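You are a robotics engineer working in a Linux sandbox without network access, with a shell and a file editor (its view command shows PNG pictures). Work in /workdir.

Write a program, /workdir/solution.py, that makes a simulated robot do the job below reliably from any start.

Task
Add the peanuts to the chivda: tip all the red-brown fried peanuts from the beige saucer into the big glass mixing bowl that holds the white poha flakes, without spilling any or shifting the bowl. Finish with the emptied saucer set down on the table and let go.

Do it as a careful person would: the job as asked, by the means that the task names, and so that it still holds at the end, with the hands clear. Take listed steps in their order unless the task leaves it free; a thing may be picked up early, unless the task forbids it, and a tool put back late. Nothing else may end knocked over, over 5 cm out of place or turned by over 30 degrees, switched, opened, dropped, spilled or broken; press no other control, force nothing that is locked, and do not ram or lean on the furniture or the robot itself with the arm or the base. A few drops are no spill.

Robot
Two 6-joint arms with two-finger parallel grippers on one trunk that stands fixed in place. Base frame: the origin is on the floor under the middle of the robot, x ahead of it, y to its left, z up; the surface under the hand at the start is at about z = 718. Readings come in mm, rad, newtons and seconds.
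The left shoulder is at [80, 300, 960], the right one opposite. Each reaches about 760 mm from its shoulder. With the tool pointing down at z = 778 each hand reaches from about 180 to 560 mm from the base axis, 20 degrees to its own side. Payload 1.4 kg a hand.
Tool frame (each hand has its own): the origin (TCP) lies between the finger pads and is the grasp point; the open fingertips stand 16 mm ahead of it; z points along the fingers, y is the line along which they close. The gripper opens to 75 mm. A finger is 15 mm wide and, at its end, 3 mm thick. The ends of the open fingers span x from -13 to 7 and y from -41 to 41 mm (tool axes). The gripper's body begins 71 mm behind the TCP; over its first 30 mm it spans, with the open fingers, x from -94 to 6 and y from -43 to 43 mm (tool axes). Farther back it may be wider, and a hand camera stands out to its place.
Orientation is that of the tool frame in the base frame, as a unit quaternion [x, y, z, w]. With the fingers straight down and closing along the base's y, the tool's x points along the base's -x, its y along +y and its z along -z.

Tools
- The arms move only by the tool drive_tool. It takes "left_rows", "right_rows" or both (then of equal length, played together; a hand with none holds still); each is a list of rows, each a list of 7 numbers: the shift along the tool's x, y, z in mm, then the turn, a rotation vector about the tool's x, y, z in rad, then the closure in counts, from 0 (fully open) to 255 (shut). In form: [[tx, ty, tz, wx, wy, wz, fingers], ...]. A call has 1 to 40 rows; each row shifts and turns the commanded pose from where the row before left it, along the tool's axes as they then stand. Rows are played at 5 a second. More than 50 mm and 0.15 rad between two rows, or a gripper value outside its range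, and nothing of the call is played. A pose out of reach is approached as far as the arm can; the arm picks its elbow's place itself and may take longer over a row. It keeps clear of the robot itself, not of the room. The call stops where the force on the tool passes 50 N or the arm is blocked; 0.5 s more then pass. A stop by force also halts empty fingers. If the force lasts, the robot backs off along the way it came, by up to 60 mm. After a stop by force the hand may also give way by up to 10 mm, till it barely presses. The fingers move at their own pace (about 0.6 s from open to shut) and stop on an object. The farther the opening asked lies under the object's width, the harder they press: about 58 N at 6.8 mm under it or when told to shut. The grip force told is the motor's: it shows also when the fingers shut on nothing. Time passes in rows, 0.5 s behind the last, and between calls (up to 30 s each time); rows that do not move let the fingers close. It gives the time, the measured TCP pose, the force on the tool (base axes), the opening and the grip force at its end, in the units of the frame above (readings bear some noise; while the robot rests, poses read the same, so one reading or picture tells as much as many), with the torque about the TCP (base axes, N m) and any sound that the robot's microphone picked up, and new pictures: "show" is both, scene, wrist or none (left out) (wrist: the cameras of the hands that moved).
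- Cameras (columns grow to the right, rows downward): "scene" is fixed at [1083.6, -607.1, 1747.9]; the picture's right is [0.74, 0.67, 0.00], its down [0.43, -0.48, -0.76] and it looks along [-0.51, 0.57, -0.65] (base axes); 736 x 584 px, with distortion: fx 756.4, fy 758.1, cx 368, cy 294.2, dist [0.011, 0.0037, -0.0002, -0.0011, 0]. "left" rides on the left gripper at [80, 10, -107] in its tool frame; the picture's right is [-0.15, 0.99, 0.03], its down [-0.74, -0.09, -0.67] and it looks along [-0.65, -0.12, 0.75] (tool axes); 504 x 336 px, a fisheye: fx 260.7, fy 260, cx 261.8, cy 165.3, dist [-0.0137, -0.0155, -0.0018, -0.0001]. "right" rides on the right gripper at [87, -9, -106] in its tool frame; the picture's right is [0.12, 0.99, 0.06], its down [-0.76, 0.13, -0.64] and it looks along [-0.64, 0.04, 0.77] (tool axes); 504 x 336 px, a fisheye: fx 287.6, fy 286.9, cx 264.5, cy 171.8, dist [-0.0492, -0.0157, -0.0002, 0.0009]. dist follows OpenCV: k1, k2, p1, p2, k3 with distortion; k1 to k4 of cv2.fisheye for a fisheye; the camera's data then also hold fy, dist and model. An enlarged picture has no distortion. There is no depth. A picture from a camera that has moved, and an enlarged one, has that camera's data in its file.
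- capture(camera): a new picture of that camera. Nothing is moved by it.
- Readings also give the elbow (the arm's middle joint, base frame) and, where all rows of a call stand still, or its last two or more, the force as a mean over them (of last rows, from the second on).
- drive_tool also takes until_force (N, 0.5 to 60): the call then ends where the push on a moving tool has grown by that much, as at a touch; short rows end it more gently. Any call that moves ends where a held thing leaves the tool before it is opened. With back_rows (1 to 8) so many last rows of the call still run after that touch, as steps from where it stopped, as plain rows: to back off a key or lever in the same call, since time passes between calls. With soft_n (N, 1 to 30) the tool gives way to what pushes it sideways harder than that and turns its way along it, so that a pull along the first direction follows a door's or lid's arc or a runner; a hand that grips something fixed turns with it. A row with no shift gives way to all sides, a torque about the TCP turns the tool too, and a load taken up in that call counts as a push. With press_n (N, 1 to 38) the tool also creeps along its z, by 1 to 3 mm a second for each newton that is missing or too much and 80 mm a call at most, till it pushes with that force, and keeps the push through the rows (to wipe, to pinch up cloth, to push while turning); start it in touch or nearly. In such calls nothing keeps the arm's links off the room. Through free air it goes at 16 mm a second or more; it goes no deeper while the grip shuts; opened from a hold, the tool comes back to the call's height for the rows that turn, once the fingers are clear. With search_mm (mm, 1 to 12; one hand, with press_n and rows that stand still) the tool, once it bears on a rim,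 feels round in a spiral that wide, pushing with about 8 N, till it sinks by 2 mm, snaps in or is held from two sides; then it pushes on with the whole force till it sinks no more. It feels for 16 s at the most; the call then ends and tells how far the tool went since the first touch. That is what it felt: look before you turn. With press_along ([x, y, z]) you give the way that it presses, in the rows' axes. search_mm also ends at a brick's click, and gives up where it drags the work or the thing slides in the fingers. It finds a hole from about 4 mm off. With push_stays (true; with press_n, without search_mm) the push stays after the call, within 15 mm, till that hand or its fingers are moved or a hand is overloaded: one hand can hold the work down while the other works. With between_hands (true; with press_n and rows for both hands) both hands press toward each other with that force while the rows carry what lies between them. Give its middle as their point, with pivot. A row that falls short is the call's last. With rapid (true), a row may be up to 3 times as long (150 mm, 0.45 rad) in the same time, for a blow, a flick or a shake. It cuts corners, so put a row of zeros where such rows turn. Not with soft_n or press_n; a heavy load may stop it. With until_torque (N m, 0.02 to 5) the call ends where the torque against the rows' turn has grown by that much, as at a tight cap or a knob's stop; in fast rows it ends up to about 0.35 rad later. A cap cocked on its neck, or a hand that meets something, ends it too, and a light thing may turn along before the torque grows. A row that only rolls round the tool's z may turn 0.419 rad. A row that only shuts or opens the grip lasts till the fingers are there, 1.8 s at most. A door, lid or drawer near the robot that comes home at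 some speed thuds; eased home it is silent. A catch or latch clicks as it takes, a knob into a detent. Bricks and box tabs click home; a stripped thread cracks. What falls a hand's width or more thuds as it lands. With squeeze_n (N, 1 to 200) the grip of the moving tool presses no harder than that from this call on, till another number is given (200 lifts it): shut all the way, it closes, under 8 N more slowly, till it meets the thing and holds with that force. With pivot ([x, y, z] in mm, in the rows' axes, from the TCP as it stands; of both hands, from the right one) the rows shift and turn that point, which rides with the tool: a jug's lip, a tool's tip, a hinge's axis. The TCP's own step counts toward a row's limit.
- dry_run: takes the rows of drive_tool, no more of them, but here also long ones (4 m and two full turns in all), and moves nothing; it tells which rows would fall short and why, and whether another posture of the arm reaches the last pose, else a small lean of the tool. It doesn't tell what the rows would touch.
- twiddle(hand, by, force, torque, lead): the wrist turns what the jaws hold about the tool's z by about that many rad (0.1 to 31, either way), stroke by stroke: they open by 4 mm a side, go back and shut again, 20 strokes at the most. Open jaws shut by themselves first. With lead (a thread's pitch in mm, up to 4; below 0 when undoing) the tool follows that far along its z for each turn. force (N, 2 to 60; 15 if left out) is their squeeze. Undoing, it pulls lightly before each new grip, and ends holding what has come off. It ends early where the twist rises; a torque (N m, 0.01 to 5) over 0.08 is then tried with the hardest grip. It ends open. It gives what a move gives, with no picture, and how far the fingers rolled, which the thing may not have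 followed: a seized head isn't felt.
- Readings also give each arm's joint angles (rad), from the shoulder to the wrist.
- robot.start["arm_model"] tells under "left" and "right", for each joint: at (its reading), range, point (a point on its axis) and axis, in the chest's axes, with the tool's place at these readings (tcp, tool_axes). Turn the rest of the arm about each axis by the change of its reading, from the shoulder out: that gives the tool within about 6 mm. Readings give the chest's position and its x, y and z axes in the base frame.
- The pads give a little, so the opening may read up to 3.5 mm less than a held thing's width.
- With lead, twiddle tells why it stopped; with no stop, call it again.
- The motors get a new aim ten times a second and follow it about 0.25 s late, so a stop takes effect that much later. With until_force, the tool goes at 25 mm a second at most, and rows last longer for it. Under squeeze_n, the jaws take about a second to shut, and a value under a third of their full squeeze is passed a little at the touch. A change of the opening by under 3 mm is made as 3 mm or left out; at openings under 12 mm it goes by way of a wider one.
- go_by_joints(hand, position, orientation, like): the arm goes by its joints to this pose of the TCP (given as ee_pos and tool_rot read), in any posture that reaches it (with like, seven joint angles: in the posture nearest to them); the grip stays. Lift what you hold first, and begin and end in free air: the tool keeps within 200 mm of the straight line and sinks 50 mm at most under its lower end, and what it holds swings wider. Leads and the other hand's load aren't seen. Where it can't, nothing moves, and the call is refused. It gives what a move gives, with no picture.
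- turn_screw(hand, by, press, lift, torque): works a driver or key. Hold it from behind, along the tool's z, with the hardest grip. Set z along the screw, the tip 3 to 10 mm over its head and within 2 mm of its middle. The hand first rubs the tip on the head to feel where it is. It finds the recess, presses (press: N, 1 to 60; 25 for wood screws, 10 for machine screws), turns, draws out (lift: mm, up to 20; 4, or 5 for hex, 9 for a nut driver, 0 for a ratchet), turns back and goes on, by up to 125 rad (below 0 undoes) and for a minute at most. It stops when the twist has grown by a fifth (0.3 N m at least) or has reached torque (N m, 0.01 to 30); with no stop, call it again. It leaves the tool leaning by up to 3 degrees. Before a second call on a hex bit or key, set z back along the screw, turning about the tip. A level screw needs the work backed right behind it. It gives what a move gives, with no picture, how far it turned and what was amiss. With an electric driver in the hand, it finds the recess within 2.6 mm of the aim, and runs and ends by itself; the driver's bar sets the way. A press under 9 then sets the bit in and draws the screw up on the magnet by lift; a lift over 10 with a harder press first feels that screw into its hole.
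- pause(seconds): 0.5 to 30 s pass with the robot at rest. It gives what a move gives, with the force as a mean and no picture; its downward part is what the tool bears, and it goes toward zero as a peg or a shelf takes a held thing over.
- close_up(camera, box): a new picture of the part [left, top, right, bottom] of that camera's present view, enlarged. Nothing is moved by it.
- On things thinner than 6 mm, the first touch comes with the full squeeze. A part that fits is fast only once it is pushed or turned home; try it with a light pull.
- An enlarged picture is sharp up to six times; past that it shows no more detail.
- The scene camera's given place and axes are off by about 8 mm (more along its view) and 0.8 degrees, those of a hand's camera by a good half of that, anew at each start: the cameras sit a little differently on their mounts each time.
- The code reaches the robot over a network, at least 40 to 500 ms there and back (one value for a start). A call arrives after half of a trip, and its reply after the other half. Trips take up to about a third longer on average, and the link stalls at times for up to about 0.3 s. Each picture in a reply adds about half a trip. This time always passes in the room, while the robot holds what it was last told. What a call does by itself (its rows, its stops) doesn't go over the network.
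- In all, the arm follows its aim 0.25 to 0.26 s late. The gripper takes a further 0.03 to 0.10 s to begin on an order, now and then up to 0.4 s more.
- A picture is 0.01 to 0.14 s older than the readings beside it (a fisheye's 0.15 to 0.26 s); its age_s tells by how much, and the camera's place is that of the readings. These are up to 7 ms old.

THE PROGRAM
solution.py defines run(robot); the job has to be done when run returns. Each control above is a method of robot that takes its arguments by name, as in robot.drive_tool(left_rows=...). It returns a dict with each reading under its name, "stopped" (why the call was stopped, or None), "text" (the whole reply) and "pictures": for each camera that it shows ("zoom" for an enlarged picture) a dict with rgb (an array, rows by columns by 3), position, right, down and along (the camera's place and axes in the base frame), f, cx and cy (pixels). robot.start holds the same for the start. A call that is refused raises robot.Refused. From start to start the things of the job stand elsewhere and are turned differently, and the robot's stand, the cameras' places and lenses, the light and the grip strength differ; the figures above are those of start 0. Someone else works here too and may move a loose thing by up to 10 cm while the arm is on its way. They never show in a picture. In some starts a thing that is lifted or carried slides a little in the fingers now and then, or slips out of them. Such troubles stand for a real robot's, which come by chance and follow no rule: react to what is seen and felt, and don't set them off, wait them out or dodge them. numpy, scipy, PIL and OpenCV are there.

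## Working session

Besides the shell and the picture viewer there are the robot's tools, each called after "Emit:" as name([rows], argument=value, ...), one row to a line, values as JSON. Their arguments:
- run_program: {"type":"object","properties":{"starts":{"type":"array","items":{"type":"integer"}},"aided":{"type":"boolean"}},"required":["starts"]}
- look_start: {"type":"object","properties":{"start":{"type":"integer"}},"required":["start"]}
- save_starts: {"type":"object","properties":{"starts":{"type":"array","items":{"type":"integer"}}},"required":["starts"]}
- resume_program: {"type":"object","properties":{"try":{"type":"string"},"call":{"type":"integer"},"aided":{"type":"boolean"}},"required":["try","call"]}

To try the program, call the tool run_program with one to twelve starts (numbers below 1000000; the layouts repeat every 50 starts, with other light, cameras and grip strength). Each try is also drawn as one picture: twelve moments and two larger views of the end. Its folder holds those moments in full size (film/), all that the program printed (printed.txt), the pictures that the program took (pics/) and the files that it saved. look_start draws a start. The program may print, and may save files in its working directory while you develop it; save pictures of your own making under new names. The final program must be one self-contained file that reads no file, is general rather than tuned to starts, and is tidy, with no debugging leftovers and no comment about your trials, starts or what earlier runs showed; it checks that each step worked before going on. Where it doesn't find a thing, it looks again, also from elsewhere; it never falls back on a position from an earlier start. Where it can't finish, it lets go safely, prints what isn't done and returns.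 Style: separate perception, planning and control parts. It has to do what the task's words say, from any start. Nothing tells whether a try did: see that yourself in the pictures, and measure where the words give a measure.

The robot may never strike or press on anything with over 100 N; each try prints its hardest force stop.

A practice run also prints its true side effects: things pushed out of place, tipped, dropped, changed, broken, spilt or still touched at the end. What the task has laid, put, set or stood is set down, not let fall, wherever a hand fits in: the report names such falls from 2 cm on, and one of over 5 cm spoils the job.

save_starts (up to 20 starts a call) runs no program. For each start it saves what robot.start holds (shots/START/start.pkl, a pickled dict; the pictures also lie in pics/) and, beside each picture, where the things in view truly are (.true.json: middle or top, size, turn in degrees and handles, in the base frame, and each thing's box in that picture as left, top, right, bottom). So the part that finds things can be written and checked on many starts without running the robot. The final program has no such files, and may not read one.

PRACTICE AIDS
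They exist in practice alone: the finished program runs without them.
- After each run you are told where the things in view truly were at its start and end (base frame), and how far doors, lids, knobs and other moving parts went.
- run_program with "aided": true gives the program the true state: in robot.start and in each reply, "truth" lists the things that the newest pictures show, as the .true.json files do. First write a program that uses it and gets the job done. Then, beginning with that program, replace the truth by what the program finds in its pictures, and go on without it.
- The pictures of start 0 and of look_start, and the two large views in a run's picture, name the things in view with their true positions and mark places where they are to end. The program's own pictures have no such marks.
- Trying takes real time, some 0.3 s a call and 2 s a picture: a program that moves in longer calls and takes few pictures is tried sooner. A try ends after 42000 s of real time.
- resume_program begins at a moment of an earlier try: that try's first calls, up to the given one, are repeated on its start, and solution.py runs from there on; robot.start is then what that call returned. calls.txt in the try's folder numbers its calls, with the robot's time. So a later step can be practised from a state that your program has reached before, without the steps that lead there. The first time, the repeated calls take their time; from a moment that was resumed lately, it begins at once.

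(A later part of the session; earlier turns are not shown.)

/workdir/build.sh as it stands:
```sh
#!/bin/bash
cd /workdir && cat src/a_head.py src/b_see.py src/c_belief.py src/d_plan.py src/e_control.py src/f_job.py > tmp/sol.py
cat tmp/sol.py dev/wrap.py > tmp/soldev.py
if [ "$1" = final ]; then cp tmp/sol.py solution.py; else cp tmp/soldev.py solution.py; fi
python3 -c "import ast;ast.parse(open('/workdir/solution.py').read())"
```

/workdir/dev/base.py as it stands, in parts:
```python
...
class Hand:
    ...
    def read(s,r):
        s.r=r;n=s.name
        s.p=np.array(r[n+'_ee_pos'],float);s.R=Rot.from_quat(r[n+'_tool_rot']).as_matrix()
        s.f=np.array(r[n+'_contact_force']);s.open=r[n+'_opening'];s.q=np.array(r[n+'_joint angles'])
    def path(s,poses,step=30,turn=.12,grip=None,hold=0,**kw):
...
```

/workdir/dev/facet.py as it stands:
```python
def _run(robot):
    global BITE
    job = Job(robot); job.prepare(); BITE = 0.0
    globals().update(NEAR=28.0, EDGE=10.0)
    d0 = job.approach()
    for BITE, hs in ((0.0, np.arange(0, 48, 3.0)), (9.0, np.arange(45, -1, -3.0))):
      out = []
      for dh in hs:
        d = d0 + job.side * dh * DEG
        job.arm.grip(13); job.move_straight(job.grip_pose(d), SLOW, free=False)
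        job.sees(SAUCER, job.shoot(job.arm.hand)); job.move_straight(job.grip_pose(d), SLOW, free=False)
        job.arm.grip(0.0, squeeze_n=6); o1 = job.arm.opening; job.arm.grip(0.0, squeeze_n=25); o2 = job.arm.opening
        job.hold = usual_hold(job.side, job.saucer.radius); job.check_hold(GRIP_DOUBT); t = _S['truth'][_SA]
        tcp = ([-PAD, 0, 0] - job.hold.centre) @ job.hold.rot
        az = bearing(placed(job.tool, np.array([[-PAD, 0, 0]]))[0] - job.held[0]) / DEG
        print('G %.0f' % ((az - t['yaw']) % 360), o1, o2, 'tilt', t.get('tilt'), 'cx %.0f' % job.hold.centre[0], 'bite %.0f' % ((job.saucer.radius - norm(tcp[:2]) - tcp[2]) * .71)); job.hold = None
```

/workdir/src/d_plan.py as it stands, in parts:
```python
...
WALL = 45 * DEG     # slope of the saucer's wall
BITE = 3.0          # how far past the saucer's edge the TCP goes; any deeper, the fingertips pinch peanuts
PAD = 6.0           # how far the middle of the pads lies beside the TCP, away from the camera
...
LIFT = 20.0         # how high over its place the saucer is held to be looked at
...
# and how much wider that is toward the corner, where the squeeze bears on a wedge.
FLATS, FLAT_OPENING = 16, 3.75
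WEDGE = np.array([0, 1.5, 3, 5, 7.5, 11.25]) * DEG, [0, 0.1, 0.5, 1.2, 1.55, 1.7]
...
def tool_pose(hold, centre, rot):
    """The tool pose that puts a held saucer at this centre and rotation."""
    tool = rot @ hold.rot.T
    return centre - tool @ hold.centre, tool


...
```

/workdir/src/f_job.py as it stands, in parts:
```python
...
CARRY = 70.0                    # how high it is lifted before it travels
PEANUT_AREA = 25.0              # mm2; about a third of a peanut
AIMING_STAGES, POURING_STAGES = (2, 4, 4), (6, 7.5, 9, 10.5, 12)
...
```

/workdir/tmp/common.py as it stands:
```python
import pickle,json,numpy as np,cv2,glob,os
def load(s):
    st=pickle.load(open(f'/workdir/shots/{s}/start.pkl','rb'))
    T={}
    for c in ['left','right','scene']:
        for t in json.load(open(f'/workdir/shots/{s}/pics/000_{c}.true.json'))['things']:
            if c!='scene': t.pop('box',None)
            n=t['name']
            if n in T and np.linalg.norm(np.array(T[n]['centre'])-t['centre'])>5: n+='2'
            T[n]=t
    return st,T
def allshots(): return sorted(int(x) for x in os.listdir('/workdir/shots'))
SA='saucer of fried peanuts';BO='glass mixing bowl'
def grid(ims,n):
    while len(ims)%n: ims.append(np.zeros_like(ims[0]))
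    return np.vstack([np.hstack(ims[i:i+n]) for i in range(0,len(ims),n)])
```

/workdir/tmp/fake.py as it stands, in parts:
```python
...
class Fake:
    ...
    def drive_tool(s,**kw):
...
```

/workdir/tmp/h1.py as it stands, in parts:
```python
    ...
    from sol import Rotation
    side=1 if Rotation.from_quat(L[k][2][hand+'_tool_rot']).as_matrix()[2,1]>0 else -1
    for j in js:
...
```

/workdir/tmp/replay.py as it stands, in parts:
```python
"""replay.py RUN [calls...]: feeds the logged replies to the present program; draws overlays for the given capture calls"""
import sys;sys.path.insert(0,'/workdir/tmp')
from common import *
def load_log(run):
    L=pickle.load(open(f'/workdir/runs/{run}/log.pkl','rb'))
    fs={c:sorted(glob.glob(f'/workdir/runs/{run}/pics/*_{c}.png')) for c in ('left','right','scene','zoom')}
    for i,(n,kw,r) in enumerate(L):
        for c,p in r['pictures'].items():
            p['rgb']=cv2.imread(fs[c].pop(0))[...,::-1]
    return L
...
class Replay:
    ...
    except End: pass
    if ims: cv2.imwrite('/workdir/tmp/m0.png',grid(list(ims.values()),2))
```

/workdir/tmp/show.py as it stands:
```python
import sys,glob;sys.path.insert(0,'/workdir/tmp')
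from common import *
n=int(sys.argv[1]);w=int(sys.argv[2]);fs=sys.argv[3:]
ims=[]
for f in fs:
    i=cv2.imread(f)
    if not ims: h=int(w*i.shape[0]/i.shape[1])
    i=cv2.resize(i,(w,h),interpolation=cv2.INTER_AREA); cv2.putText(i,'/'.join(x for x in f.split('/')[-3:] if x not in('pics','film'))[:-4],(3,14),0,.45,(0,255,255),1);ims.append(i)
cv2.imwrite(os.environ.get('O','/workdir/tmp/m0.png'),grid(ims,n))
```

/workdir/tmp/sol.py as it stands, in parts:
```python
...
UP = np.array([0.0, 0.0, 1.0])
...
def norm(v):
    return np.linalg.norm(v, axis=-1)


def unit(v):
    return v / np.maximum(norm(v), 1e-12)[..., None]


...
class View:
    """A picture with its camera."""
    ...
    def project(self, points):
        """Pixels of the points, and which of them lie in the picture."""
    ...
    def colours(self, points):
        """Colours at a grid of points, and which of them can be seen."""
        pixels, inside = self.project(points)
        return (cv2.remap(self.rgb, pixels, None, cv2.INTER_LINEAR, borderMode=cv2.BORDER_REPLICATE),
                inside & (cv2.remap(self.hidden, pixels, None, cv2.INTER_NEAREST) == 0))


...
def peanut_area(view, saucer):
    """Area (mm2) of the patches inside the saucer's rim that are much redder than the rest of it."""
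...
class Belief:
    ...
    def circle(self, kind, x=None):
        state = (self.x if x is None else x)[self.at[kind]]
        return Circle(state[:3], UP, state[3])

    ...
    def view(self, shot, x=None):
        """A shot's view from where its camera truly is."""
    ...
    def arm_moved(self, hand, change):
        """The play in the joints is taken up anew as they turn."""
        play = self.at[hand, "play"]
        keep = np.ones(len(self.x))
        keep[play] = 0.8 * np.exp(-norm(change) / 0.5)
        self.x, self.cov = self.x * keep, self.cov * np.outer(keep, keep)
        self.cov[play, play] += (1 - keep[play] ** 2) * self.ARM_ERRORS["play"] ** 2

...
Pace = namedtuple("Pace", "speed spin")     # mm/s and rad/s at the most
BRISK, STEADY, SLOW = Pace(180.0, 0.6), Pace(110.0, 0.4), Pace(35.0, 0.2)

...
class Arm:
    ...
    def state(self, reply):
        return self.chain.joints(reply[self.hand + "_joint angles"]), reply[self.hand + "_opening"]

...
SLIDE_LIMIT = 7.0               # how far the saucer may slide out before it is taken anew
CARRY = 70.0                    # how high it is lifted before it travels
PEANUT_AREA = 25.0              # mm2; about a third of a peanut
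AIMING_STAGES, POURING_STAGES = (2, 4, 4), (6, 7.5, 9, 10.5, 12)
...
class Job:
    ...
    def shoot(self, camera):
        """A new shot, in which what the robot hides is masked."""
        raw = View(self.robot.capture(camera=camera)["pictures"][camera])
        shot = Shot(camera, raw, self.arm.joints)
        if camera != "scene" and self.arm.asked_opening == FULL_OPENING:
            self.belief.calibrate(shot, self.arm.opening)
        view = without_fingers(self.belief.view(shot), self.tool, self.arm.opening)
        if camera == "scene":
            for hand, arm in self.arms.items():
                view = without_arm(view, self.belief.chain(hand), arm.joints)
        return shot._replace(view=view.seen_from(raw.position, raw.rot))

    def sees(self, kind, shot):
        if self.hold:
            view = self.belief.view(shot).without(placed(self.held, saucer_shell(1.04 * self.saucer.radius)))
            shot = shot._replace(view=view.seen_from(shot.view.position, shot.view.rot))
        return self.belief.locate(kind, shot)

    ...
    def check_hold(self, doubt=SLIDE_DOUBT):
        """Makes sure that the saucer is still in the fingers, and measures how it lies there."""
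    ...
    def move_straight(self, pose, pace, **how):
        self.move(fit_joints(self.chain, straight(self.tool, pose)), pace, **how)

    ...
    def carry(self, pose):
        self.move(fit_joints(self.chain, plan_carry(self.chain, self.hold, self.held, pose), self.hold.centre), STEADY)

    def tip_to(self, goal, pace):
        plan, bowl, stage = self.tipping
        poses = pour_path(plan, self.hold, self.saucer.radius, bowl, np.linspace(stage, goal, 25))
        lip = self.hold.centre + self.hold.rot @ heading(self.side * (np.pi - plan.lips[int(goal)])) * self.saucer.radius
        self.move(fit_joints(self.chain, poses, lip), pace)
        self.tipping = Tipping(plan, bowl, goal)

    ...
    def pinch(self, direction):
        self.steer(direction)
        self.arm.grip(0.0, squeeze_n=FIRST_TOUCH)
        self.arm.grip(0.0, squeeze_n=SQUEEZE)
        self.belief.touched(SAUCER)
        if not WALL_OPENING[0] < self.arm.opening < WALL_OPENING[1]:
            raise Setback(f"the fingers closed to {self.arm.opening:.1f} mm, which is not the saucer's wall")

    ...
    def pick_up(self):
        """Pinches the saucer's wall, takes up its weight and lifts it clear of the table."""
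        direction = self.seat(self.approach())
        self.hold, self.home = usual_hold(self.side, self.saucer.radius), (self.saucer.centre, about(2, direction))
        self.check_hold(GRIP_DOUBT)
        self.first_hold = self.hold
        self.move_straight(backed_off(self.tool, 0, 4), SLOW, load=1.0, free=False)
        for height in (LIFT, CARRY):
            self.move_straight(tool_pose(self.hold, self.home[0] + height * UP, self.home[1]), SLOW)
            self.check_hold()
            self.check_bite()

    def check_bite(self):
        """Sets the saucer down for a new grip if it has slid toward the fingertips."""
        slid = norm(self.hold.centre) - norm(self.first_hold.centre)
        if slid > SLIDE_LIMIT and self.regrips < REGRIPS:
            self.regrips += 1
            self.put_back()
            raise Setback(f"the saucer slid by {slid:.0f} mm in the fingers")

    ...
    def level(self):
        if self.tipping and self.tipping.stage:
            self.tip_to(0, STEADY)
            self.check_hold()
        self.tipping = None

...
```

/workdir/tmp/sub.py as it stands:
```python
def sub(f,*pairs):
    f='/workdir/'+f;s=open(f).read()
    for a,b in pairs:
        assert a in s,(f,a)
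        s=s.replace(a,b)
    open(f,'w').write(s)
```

Emit:
run_program(starts=[13,18,2,23,0,15], aided=true)

```text
start 13: the program ran to its end; ended at 143 s after 76 calls; force stops 0; side effects: spilled 1 ml, and the words allow no drop; picture: runs/039_start13/film.png
truly, at the start (base frame, mm): saucer of fried peanuts middle [371.0, -83.0, 753.0], turned 67.0 degrees; glass mixing bowl middle [682.0, 178.0, 804.0], turned -29.0 degrees; saucer of chana dal middle [538.0, 457.0, 750.0], turned -90.0 degrees; spoon middle [586.0, -247.0, 748.0], turned 1.0 degrees; teaspoon middle [621.0, -316.0, 746.0], turned 18.0 degrees; napkin middle [627.0, -439.0, 741.0], its own corners [[524.0, -352.0, 740.0], [525.0, -358.0, 741.0], [531.0, -356.0, 742.0], [534.0, -353.0, 744.0]], 26% lying open; steel snack bowl middle [447.0, 577.0, 760.0], turned -99.0 degrees; round wooden board middle [660.0, 177.0, 752.0], turned -85.0 degrees; openwork place mat middle [680.0, 181.0, 740.0], turned -85.0 degrees; flowered plate middle [638.0, -83.0, 751.0], turned -57.0 degrees; salt cup middle [723.0, -225.0, 750.0], turned -59.0 degrees; artificial fir tree middle [762.0, 335.0, 823.0], turned -85.0 degrees; steel snack bowl middle [621.0, 581.0, 760.0], turned -63.0 degrees; kitchen scale tare button middle [409.0, 688.0, 758.0], slid to -0.0 (shut 0.0, open 2.0); turmeric cup middle [782.0, -347.0, 750.0], turned -141.0 degrees; chilli cup middle [758.0, -157.0, 750.0], turned -37.0 degrees
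truly, at the end (base frame, mm): saucer of fried peanuts middle [370.0, -77.0, 753.0], turned 69.0 degrees; glass mixing bowl middle [682.0, 178.0, 804.0], turned -29.0 degrees; saucer of chana dal middle [538.0, 457.0, 750.0], turned -90.0 degrees; steel snack bowl middle [447.0, 577.0, 760.0], turned -99.0 degrees
truly, parts that move: kitchen scale tare button slides from 0 (shut) to 2 (open) mm: -0 at the start, -0 to -0 on the way, -0 at the end
                                                                                                                                                                                                                                                                                                                                                                                                                                                                                                                                                                                                                                                                                                                                                                                                                                                                                                                                                                                                                                                                                                                                                                                                                                                                                                                                                                                                                                                                                                                                                                                                                                                                                                                                                                                                                                                                                                                                                                                                                    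                                                                                                                                                                                                                                                                                                                                                                                                                                                                                                                                                                      end 142.9

start 18: the program ran to its end; ended at 164 s after 92 calls; force stops 0; side effects: none; picture: runs/039_start18/film.png
truly, at the start (base frame, mm): saucer of fried peanuts middle [332.0, -89.0, 823.0], turned 111.0 degrees; glass mixing bowl middle [715.0, 70.0, 879.0], turned -84.0 degrees; saucer of chana dal middle [569.0, 387.0, 819.0], turned -63.0 degrees; spoon middle [566.0, -357.0, 817.0], turned -30.0 degrees; steel snack bowl middle [536.0, 532.0, 830.0], turned -39.0 degrees; flowered plate middle [661.0, -200.0, 820.0], turned -61.0 degrees; teaspoon middle [647.0, -464.0, 816.0], turned 6.0 degrees; napkin middle [621.0, -596.0, 810.0], its own corners [[514.0, -491.0, 808.0], [514.0, -498.0, 810.0], [521.0, -496.0, 811.0], [525.0, -493.0, 812.0]], 26% lying open; round wooden board middle [706.0, 87.0, 821.0], turned -89.0 degrees; kitchen scale tare button middle [519.0, 661.0, 828.0], slid to -0.0 (shut 0.0, open 2.0); steel snack bowl middle [709.0, 525.0, 830.0], turned -46.0 degrees; salt cup middle [772.0, -426.0, 820.0], turned -126.0 degrees; openwork place mat middle [729.0, 90.0, 809.0], turned -89.0 degrees; chilli cup middle [823.0, -320.0, 820.0], turned -121.0 degrees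; artificial fir tree middle [831.0, 255.0, 898.0], turned -89.0 degrees; artificial spider plant middle [824.0, -132.0, 907.0], turned -89.0 degrees
truly, at the end (base frame, mm): saucer of fried peanuts middle [337.0, -83.0, 823.0], turned 107.0 degrees; glass mixing bowl middle [715.0, 70.0, 879.0], turned -84.0 degrees; saucer of chana dal middle [569.0, 387.0, 819.0], turned -63.0 degrees; spoon middle [566.0, -357.0, 817.0], turned -30.0 degrees; steel snack bowl middle [536.0, 532.0, 830.0], turned -39.0 degrees; teaspoon middle [647.0, -464.0, 816.0], turned 6.0 degrees
truly, parts that move: kitchen scale tare button slides from 0 (shut) to 2 (open) mm: -0 at the start, -0 to -0 on the way, -0 at the end
                                                                                                                                                                                                                                                                                                                                                                                                                                                                                                                                                                                                                                                                                                                                                                                                                                                                                                                                                                                                                                                                                                                                                                                                                                                                                                                                                                                                                                                                                                                                                                                                                                                                                                                                       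                                                                                                                                                                                                                                                                                                                                                                                                                                                                                                                                                                                                                                                                                                                                                                                                                                                   end 164.0

start 2: the program ran to its end; ended at 169 s after 91 calls; force stops 0; side effects: none; picture: runs/039_start2/film.png
truly, at the start (base frame, mm): saucer of fried peanuts middle [357.0, -258.0, 785.0], turned -173.0 degrees; glass mixing bowl middle [724.0, 80.0, 837.0], turned 111.0 degrees; spoon middle [553.0, -328.0, 780.0], turned -27.0 degrees; saucer of chana dal middle [612.0, 375.0, 782.0], turned -55.0 degrees; teaspoon middle [576.0, -427.0, 779.0], turned 7.0 degrees; flowered plate middle [639.0, -190.0, 783.0], turned -66.0 degrees; steel snack bowl middle [581.0, 526.0, 792.0], turned -146.0 degrees; napkin middle [574.0, -552.0, 773.0], its own corners [[482.0, -448.0, 772.0], [482.0, -454.0, 773.0], [489.0, -452.0, 774.0], [492.0, -450.0, 776.0]], 26% lying open; salt cup middle [706.0, -424.0, 783.0], turned -54.0 degrees; steel snack bowl middle [713.0, 478.0, 792.0], turned -51.0 degrees; kitchen scale tare button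 middle [552.0, 644.0, 790.0], slid to -0.0 (shut 0.0, open 2.0); round wooden board middle [701.0, 71.0, 784.0], turned -94.0 degrees; chilli cup middle [799.0, -333.0, 783.0], turned -76.0 degrees; openwork place mat middle [722.0, 73.0, 772.0], turned -94.0 degrees; artificial spider plant middle [794.0, -138.0, 868.0], turned -94.0 degrees; artificial fir tree middle [828.0, 218.0, 856.0], turned -94.0 degrees
truly, at the end (base frame, mm): saucer of fried peanuts middle [365.0, -250.0, 785.0], turned -174.0 degrees; glass mixing bowl middle [724.0, 80.0, 837.0], turned 111.0 degrees; saucer of chana dal middle [612.0, 375.0, 782.0], turned -55.0 degrees
truly, parts that move: kitchen scale tare button slides from 0 (shut) to 2 (open) mm: -0 at the start, -0 to -0 on the way, -0 at the end
                                                                                                                                                                                                                                                                                                                                                                                                                                                                                                                                                                                                                                                                                                                                                                                                                                                                                                                                                                                                                                                                                                                                                                                                                                                                                                                                                                                                                                                                                                                                                                                                                                                     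                                                                                                                                                                                                                                                                                                                                                                                                                                                                                                                                                                                                                                                                                                                                                                                                                                                                                                                                     end 168.5

start 23: the program ran to its end; ended at 157 s after 78 calls; force stops 0; side effects: none; picture: runs/039_start23/film.png
truly, at the start (base frame, mm): saucer of fried peanuts middle [332.0, -46.0, 840.0], turned 147.0 degrees; glass mixing bowl middle [688.0, 68.0, 897.0], turned 97.0 degrees; saucer of chana dal middle [583.0, 417.0, 837.0], turned -55.0 degrees; teaspoon middle [554.0, -448.0, 833.0], turned -1.0 degrees; spoon middle [605.0, -386.0, 834.0], turned 2.0 degrees; flowered plate middle [631.0, -187.0, 838.0], turned -64.0 degrees; steel snack bowl middle [505.0, 544.0, 848.0], turned -79.0 degrees; napkin middle [575.0, -579.0, 827.0], its own corners [[473.0, -470.0, 826.0], [472.0, -477.0, 827.0], [480.0, -475.0, 828.0], [484.0, -472.0, 830.0]], 26% lying open; salt cup middle [735.0, -333.0, 837.0], turned -90.0 degrees; round wooden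 board middle [687.0, 97.0, 839.0], turned -92.0 degrees; steel snack bowl middle [696.0, 522.0, 848.0], turned -94.0 degrees; openwork place mat middle [710.0, 99.0, 826.0], turned -92.0 degrees; chilli cup middle [793.0, -273.0, 837.0], turned -109.0 degrees; artificial fir tree middle [818.0, 259.0, 917.0], turned -92.0 degrees; artificial spider plant middle [796.0, -125.0, 927.0], turned -92.0 degrees
truly, at the end (base frame, mm): saucer of fried peanuts middle [336.0, -49.0, 840.0], turned 142.0 degrees; glass mixing bowl middle [688.0, 68.0, 897.0], turned 97.0 degrees; teaspoon middle [554.0, -448.0, 833.0], turned -1.0 degrees; saucer of chana dal middle [583.0, 417.0, 837.0], turned -55.0 degrees; spoon middle [605.0, -386.0, 834.0], turned 2.0 degrees; flowered plate middle [631.0, -187.0, 838.0], turned -64.0 degrees; napkin middle [575.0, -579.0, 827.0], its own corners [[473.0, -470.0, 826.0], [472.0, -477.0, 827.0], [480.0, -475.0, 828.0], [484.0, -472.0, 830.0]], 26% lying open
                                                                                                                                                                                                                                                                                                                                                                                                                                                                                                                                                                                                                                                                                                                                                                                                                                                                                                                                                                                                                                                                                                                                                                                                                                                                                                                                                                                                                                         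                                                                                                                                                                                                                                                                                                                                                                                                                                                                                                                                                                                                                                                                                                                                                                                                                                                                                                                                                                                                                                                                                                                                                 end 156.7

start 0: the program ran to its end; ended at 150 s after 76 calls; force stops 0; side effects: none; picture: runs/039_start0/film.png
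truly, at the start (base frame, mm): saucer of fried peanuts middle [370.0, 54.0, 731.0], turned 52.0 degrees; glass mixing bowl middle [672.0, 216.0, 781.0], turned 95.0 degrees; teaspoon middle [600.0, -271.0, 724.0], turned 2.0 degrees; spoon middle [587.0, -186.0, 726.0], turned -14.0 degrees; saucer of chana dal middle [549.0, 499.0, 728.0], turned -84.0 degrees; napkin middle [667.0, -407.0, 720.0], its own corners [[560.0, -324.0, 718.0], [561.0, -330.0, 720.0], [567.0, -327.0, 721.0], [570.0, -324.0, 722.0]], 26% lying open; round wooden board middle [677.0, 216.0, 730.0], turned -83.0 degrees; steel snack bowl middle [449.0, 614.0, 738.0], turned -131.0 degrees; openwork place mat middle [697.0, 221.0, 719.0], turned -83.0 degrees; flowered plate middle [664.0, -47.0, 729.0], turned -55.0 degrees; artificial fir tree middle [773.0, 380.0, 796.0], turned -83.0 degrees; salt cup middle [781.0, -255.0, 729.0], turned -53.0 degrees; steel snack bowl middle [625.0, 630.0, 738.0], turned -50.0 degrees; turmeric cup middle [806.0, -333.0, 729.0], turned -102.0 degrees
truly, at the end (base frame, mm): saucer of fried peanuts middle [372.0, 61.0, 731.0], turned 42.0 degrees; glass mixing bowl middle [672.0, 216.0, 781.0], turned 95.0 degrees; steel snack bowl middle [449.0, 614.0, 738.0], turned -131.0 degrees; saucer of chana dal middle [549.0, 499.0, 728.0], turned -84.0 degrees
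                                                                                                                                                                                                                                                                                                                                                                                                                                                                                                                                                                                                                                                                                                                                                                                                                                                                                                                                                                                                                                                                                                                                                                                                                                                                                                                                                                                                                                                                                                                                                                                                                                                                                                                                                                                                                                                                                                                                                                                                                                                                                                                                                                                                                                                                                                                                                                                                                                                                                                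                                                                                          end 149.8

start 15: the program ran to its end; ended at 163 s after 86 calls; force stops 0; side effects: none; picture: runs/039_start15/film.png
truly, at the start (base frame, mm): saucer of fried peanuts middle [338.0, -68.0, 783.0], turned -7.0 degrees; glass mixing bowl middle [726.0, 164.0, 835.0], turned -142.0 degrees; saucer of chana dal middle [560.0, 437.0, 780.0], turned -85.0 degrees; spoon middle [606.0, -281.0, 778.0], turned 22.0 degrees; teaspoon middle [667.0, -337.0, 776.0], turned 1.0 degrees; napkin middle [669.0, -474.0, 771.0], its own corners [[563.0, -384.0, 770.0], [563.0, -390.0, 771.0], [570.0, -388.0, 772.0], [573.0, -385.0, 773.0]], 26% lying open; round wooden board middle [703.0, 162.0, 782.0], turned -85.0 degrees; steel snack bowl middle [530.0, 611.0, 790.0], turned -135.0 degrees; flowered plate middle [680.0, -106.0, 781.0], turned -57.0 degrees; steel snack bowl middle [647.0, 558.0, 790.0], turned -95.0 degrees; openwork place mat middle [723.0, 166.0, 770.0], turned -85.0 degrees; artificial fir tree middle [807.0, 325.0, 852.0], turned -85.0 degrees; chilli cup middle [789.0, -209.0, 780.0], turned -102.0 degrees; salt cup middle [802.0, -321.0, 780.0], turned -130.0 degrees; kitchen scale tare button middle [496.0, 723.0, 788.0], slid to -0.0 (shut 0.0, open 2.0)
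truly, at the end (base frame, mm): saucer of fried peanuts middle [342.0, -62.0, 783.0], turned -5.0 degrees; glass mixing bowl middle [726.0, 164.0, 835.0], turned -142.0 degrees; saucer of chana dal middle [560.0, 437.0, 780.0], turned -85.0 degrees
truly, parts that move: kitchen scale tare button slides from 0 (shut) to 2 (open) mm: -0 at the start, -0 to -0 on the way, -0 at the end
                                                                                                                                                                                                                                                                                                                                                                                                                                                                                                                                                                                                                                                                                                                                                                                                                                                                                                                                                                                                                                                                                                                                                                                                                                                                                                                                                                                                                                                                                                                                                                                                                                                                                                                                                                                                                                                                                                                                                                                                                                                                                        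                                                                                                                                                                                                                                                                                                                                                                                                                                                                                                  end 162.9
```

```bash
cd /workdir && python3 tmp/sm.py 039 -
```

```text
* 039_start0 left -1 149.8 s   area ['0.0']
   seat 4.5 4.2 3.8 off 3.8 -0.3 -1.6
   in [ 1.6 -0.1  0.3] rot [ 2.1  0.6 -0.6] tilt 1.9 | bite -1 -1 -1 -1 -4 -2 -3 -6 -8 -8 -7 -7 -9 -14 | cx -4 -4 -4 -4 -2 -4 -2 -1 2 2 3 3 7 10 | op 3.8 3.5
* 039_start13 left -1 142.9 s   area ['0.0']
   seat 5.3 4.2 4.2 off -10.0 3.0 0.4
   in [-1.2  0.2 -1.3] rot [ 2.5  1.1 -1.1] tilt 2.6 | bite 4 4 4 4 6 4 4 4 3 1 1 0 0 2 | cx -6 -6 -6 -6 -6 -6 -6 -6 -7 -8 -8 -6 -6 -3 | op 4.2 3.8
* 039_start15 left -1 162.9 s   area ['0.0']
   seat 4.8 4.3 4.3 4.3 4.3 off -2.8 4.8 1.8 0.9 2.5
   in [-0.2 -0.5 -0.5] rot [ 2.3  3.4 -3.4] tilt 5.2 | bite -1 1 1 -3 -3 -1 -2 -1 -0 -0 1 1 -1 -1 | cx -8 -7 -7 -5 -5 -5 -6 -6 -5 -5 -6 -6 -0 -0 | op 4.3 3.8 4.1 3.6
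* 039_start18 left -1 164.0 s   area ['0.0']
   seat 4.6 4.4 4.3 4.2 4.2 off 1.8 -0.7 4.3 0.6 1.6
   in [-0.3  0.1 -0.8] rot [ 1.6  0.8 -0.8] tilt 1.7 | bite 6 6 6 6 2 2 2 2 2 -1 -1 -1 -4 -6 | cx -6 -6 -6 -6 -4 -4 -4 -4 -4 -1 -1 -1 4 2 | op 4.2 4.1 4.0 3.8
* 039_start2 left -1 168.5 s   area ['0.0']
   seat 5.4 4.3 4.3 4.1 off -9.0 2.5 3.4 1.4
   in [-0.8 -1.4  1. ] rot [ 2.  2. -2.] tilt 3.6 | bite 5 6 6 -4 -4 -8 -8 -8 -8 -8 -10 -8 -10 -13 | cx -7 -8 -8 -3 -2 -3 -3 -3 0 0 3 3 7 7 | op 4.1 3.6 3.4
* 039_start23 left -1 156.7 s   area ['0.0']
   seat 5.6 5.0 5.3 4.3 off -6.0 6.2 9.1 1.5
   in [-0.9 -0.3 -0.2] rot [ 2.4  1.1 -1.1] tilt 2.5 | bite 6 6 6 6 10 6 6 2 2 2 2 2 -3 -6 | cx -7 -7 -7 -5 -5 -5 -5 -3 -3 -3 -3 -3 2 4 | op 4.3 4.0
```

```bash
cd /workdir && cat > tmp/h2.py <<'E'
"""h2.py N RUN..: crops round the fingertips from the last picture before the first pinch on"""
import sys;sys.path.insert(0,'/workdir/tmp')
from replay import *
from sol import *
n=int(sys.argv[1]);ims=[]
for run in sys.argv[2:]:
    L=load_log(run);k=[i for i,e in enumerate(L) if 'squeeze_n' in e[1]][0];hand=[a for a in L[k][1] if a.endswith('_rows')][0][:-5]
    for i in [i for i in range(k-1,len(L)) if L[i][0]=='capture' and hand in L[i][2]['pictures']][:n]:
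        r=[e for e in L[:i+1] if 't' in e[2]][-1][2];v=View(L[i][2]['pictures'][hand]);R=Rotation.from_quat(r[hand+'_tool_rot']).as_matrix()
        c=v.project(r[hand+'_ee_pos']+R@[0,0,14]+10*UP)[0]
        im=cv2.getRectSubPix(np.ascontiguousarray(L[i][2]['pictures'][hand]['rgb'][...,::-1]),(100,130),(float(c[0]),float(c[1])))
        im=cv2.resize(im,None,fx=2.2,fy=2.2,interpolation=cv2.INTER_CUBIC);im=(255*(im/255)**.8).astype(np.uint8)
        cv2.putText(im,f"{run[9:]} c{i} {r[hand+'_opening']}",(3,14),0,.5,(0,255,255),1);ims.append(im)
cv2.imwrite('/workdir/tmp/m0.png',grid(ims,7))
E
OMP_NUM_THREADS=1 python3 tmp/h2.py 7 039_start13
```

```text
(no output)
```

View /workdir/tmp/m0.png

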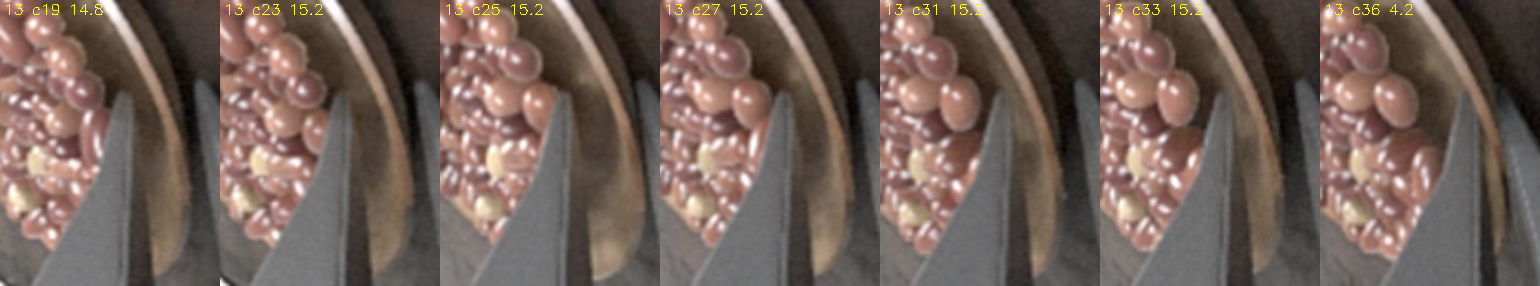

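```bash
cd /workdir && cat > solution.py <<'E'
import numpy as np
def run(robot):
    def z(): robot.close_up(camera='left',box=[200,110,300,200])
    def go(d,cl,n=5,**k):
        r=robot.drive_tool(left_rows=[[*(np.array(d)/n),0,0,0,cl]]*n+[[0]*6+[cl]],**k);print(r['left_ee_pos'],r['left_opening'],end=' ')
    go([0,0,-14],180);go([0,28,0],255);go([0,0,30],255);z()
    for i in range(7): go([0,0,5],255);z()
E
```

```text
(no output)
```

Emit:
resume_program(try="029_start26", call=17)

```text
start 26: the program ran to its end; ended at 51 s after 18 calls; force stops 0; side effects: none; picture: runs/040_start26/film.png
truly, at the start (base frame, mm): saucer of fried peanuts middle [391.0, -52.0, 828.0], turned 135.0 degrees; glass mixing bowl middle [757.0, 130.0, 884.0], turned -22.0 degrees; saucer of chana dal middle [563.0, 430.0, 825.0], turned -109.0 degrees; spoon middle [641.0, -329.0, 823.0], turned 41.0 degrees; teaspoon middle [681.0, -405.0, 821.0], turned 13.0 degrees; steel snack bowl middle [556.0, 603.0, 835.0], turned -121.0 degrees; flowered plate middle [711.0, -141.0, 825.0], turned -56.0 degrees; round wooden board middle [727.0, 146.0, 827.0], turned -84.0 degrees; openwork place mat middle [749.0, 152.0, 814.0], turned -84.0 degrees; steel snack bowl middle [676.0, 571.0, 835.0], turned -64.0 degrees; napkin middle [710.0, -535.0, 815.0], its own corners [[594.0, -442.0, 814.0], [595.0, -449.0, 815.0], [602.0, -446.0, 816.0], [605.0, -443.0, 817.0]], 26% lying open; kitchen scale tare button middle [499.0, 705.0, 833.0], slid to -0.0 (shut 0.0, open 2.0); artificial fir tree middle [834.0, 324.0, 899.0], turned -84.0 degrees
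truly, at the end (base frame, mm): saucer of fried peanuts middle [392.0, -53.0, 828.0], turned 135.0 degrees; glass mixing bowl middle [757.0, 130.0, 884.0], turned -22.0 degrees; flowered plate middle [711.0, -141.0, 825.0], turned -56.0 degrees; spoon middle [641.0, -329.0, 823.0], turned 41.0 degrees; round wooden board middle [727.0, 146.0, 827.0], turned -84.0 degrees; openwork place mat middle [749.0, 152.0, 814.0], turned -84.0 degrees
truly, parts that move: kitchen scale tare button slides from 0 (shut) to 2 (open) mm: -0 at the start, -0 to -0 on the way, -0 at the end
[318.3, -9.7, 861.9] 22.2 [330.7, -16.0, 880.0] 0.0 [348.4, -27.2, 866.1] 0.0 [351.0, -30.1, 862.5] 0.0 [354.9, -32.4, 859.0] 0.0 [358.0, -34.1, 855.9] 0.0 [360.8, -37.1, 852.0] 0.0 [364.3, -38.0, 848.2] 0.0 [367.0, -41.5, 846.0] 0.0 [371.7, -44.1, 844.7] 0.0
```

```bash
cd /workdir && python3 tmp/show.py 4 360 runs/040_start26/pics/*zoom.png
```

```text
(no output)
```

View /workdir/tmp/m0.png

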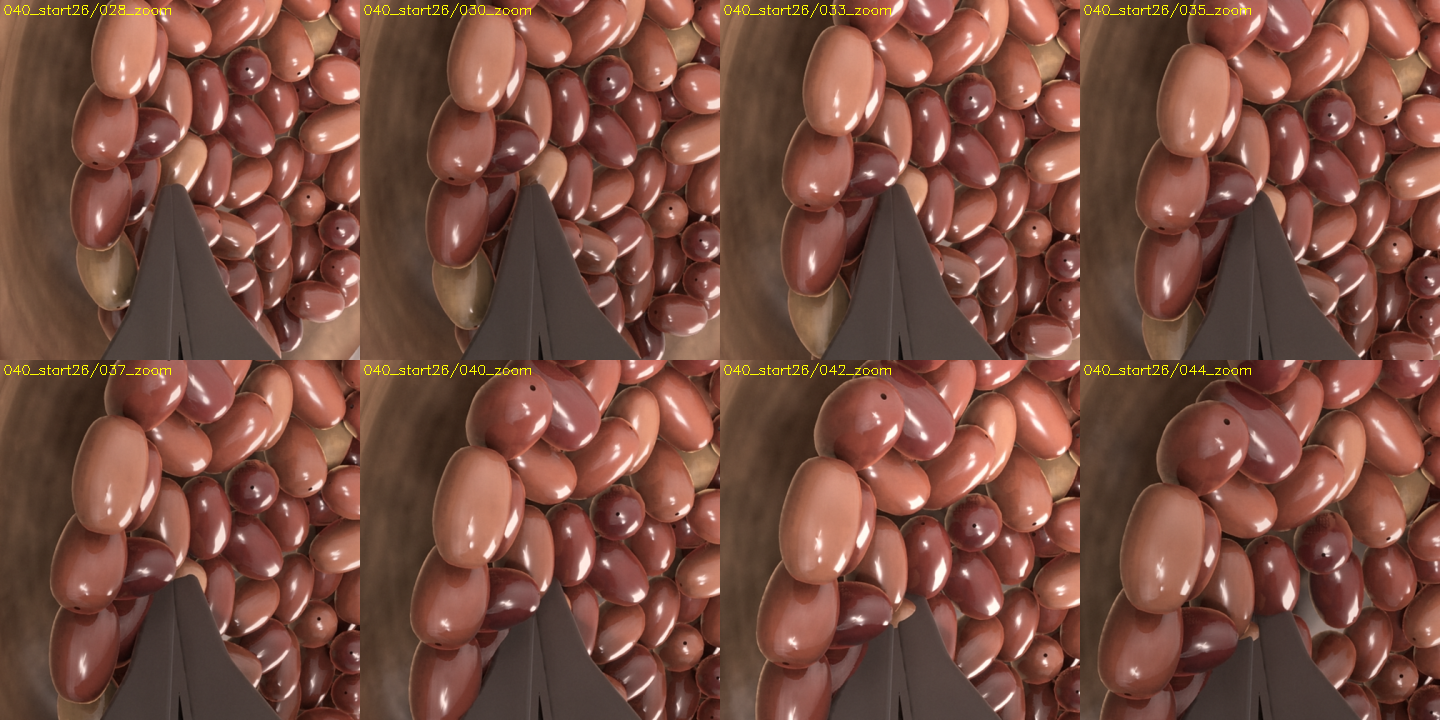

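```bash
cd /workdir && cat > tmp/h3.py <<'E'
"""h3.py RUN..: top view of the saucer from the inspect shot, with the heap's reach"""
import sys;sys.path.insert(0,'/workdir/tmp')
from replay import *
import sol as S
ims=[]
for run in sys.argv[1:]:
    L=load_log(run);j=S.Job(Replay(run));k=[i for i,e in enumerate(L) if 'squeeze_n' in e[1]][0]
    hand=[a for a in L[k][1] if a.endswith('_rows')][0][:-5];j.arm=j.arms[hand];n=0
    class Cam:
        def capture(s,camera): return L[i][2]
    j.robot=Cam()
    for i,(name,kw,r) in enumerate(L):
        if 't' in r:
            for h,a in j.arms.items():
                b=a.joints;a.joints,a.opening=a.state(r);a.asked_opening=75 if a.opening>70 else 0
                if h+'_rows' in kw: j.belief.arm_moved(h,a.joints-b)
        if name!='capture': continue
        shot=j.shoot(kw['camera'])
        if kw['camera']=='scene': j.sees(S.BOWL,shot);j.sees(S.SAUCER,shot)
        else:
            j.sees(S.SAUCER if n else S.BOWL,shot);n+=1
            if n==2: break
    v=j.belief.view(shot);c=j.saucer;g=np.arange(-80,80,.7)
    rgb,_=v.colours(c.centre+np.stack(np.broadcast_arrays(g[None],-g[:,None],0),-1));im=np.ascontiguousarray(rgb[...,::-1]).astype(np.uint8)
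    a=S.peanut_area(v,c);rho=np.sqrt(a/np.pi);o=int(80/.7)
    for d in (10,20): cv2.circle(im,(o,o),int((c.radius-d)/.7),(0,255,0),1)
    p=S.unit((np.array(L[k][2][hand+'_ee_pos'])-c.centre)[:2])*c.radius/.7;cv2.circle(im,(int(o+p[0]),int(o-p[1])),5,(255,0,255),-1)
    cv2.putText(im,run[9:],(3,14),0,.5,(0,255,255),1);ims.append(im)
    T=[t for t in r['truth'] if t['name']==SA][0]
    print(run,'r %.1f'%c.radius,T['size'],'rho %.1f'%rho,'free %.1f'%(c.radius-rho))
cv2.imwrite('/workdir/tmp/m0.png',grid(ims,7))
E
OMP_NUM_THREADS=1 python3 tmp/h3.py 020_start{13,26,18,2,10,17,19,20,22,23,27,6} 039_start15
```

```text
020_start13 r 67.8 [133.0, 133.0, 27.0] rho 7.6 free 60.2
020_start26 r 73.8 [147.0, 147.0, 29.0] rho 9.8 free 64.0
020_start18 r 75.0 [149.0, 149.0, 30.0] rho 36.9 free 38.0
020_start2 r 70.4 [137.0, 137.0, 27.0] rho 21.3 free 49.2
020_start10 r 76.8 [153.0, 153.0, 31.0] rho 4.5 free 72.2
020_start17 r 74.7 [149.0, 149.0, 30.0] rho 8.6 free 66.1
020_start19 r 67.9 [136.0, 136.0, 27.0] rho 3.7 free 64.2
020_start20 r 70.4 [138.0, 138.0, 28.0] rho 21.9 free 48.5
020_start22 r 67.1 [134.0, 134.0, 27.0] rho 2.7 free 64.4
020_start23 r 74.9 [148.0, 148.0, 30.0] rho 33.7 free 41.2
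020_start27 r 73.1 [146.0, 146.0, 29.0] rho 24.7 free 48.5
020_start6 r 76.6 [151.0, 151.0, 30.0] rho 13.3 free 63.3
039_start15 r 69.7 [138.0, 138.0, 28.0] rho 29.0 free 40.7
```

View /workdir/tmp/m0.png

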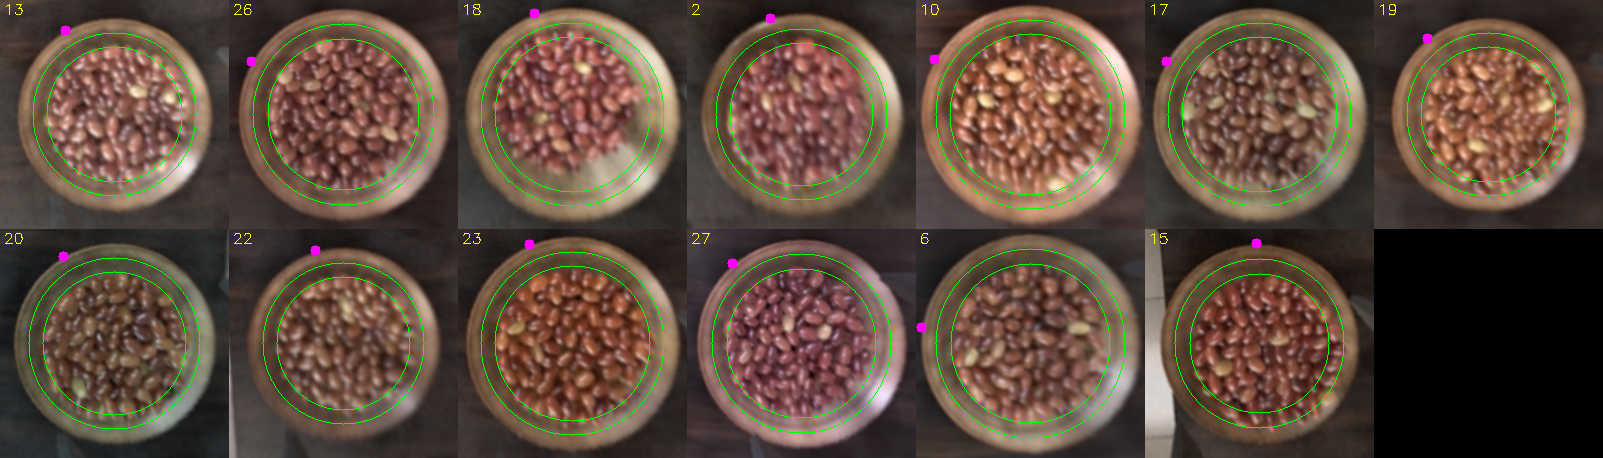

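```bash
cd /workdir && python3 - <<'E'
import sys;sys.path.insert(0,'tmp')
from sub import sub
sub('src/d_plan.py',('BITE = 3.0 ','BITE = 0.0 '),('16, 3.75','16, 3.85'))
sub('src/e_control.py',('Pace(180.0, 0.6)','Pace(200.0, 0.68)'))
sub('src/f_job.py',
('CARRY = 70.0                    # how high it is lifted before it travels\n',''),
('''        for height in (LIFT, CARRY):
            self.move_straight(tool_pose(self.hold, self.home[0] + height * UP, self.home[1]), SLOW)
            self.check_hold()
            self.check_bite()
''','''        self.move_straight(tool_pose(self.hold, self.home[0] + LIFT * UP, self.home[1]), SLOW)
        self.check_hold()
        self.check_bite()
'''),
('slid = norm(self.hold.centre) - norm(self.first_hold.centre)','slid = self.hold.centre[2] - self.first_hold.centre[2]'),
('self.held, pose), self.hold.centre), STEADY)','self.held, pose), self.hold.centre), BRISK)'),
('self.tip_to(0, STEADY)','self.tip_to(0, BRISK)'),
)
E
./build.sh; cat > tmp/h4.py <<'E'
"""h4.py RUN..: the pictures in which the peanut area was measured"""
import sys,re;sys.path.insert(0,'/workdir/tmp')
from replay import *
from sol import *
ims=[]
for run in sys.argv[1:]:
    L=load_log(run)
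    for i,a in re.findall(r'\[ *(\d+) [^]]*\] peanut area (\S+)',open(f'/workdir/runs/{run}/printed.txt').read()):
        r=L[int(i)][2];p=list(r['pictures'].values())[0];T=[t for t in r['truth'] if t['name']==SA][0];c=View(p).project(np.array(T['centre']))[0]
        im=cv2.resize(cv2.getRectSubPix(np.ascontiguousarray(p['rgb'][...,::-1]),(190,190),(float(c[0]),float(c[1]))),None,fx=1.6,fy=1.6)
        cv2.putText(im,f'{run} {a[:5]}',(3,14),0,.5,(0,255,255),1);ims.append(im)
cv2.imwrite('/workdir/tmp/m0.png',grid(ims,4))
E
OMP_NUM_THREADS=1 python3 tmp/h4.py 035_start23 034_start15
```

```text
(no output)
```

View /workdir/tmp/m0.png

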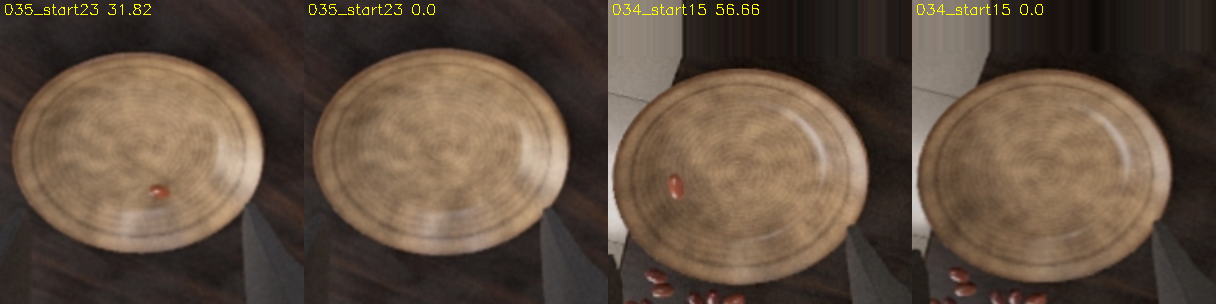

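```bash
cd /workdir && sed -i 's/^PEANUT_AREA = 25.0              # mm2; about a third of a peanut/PEANUT_AREA = 10.0              # mm2; a small part of one peanut/' src/f_job.py && grep -n "^PEANUT_AREA\|^BITE" src/*.py && ./build.sh
```

```text
src/d_plan.py:6:BITE = 0.0          # how far past the saucer's edge the TCP goes; any deeper, the fingertips pinch peanuts
src/f_job.py:10:PEANUT_AREA = 10.0              # mm2; a small part of one peanut
```

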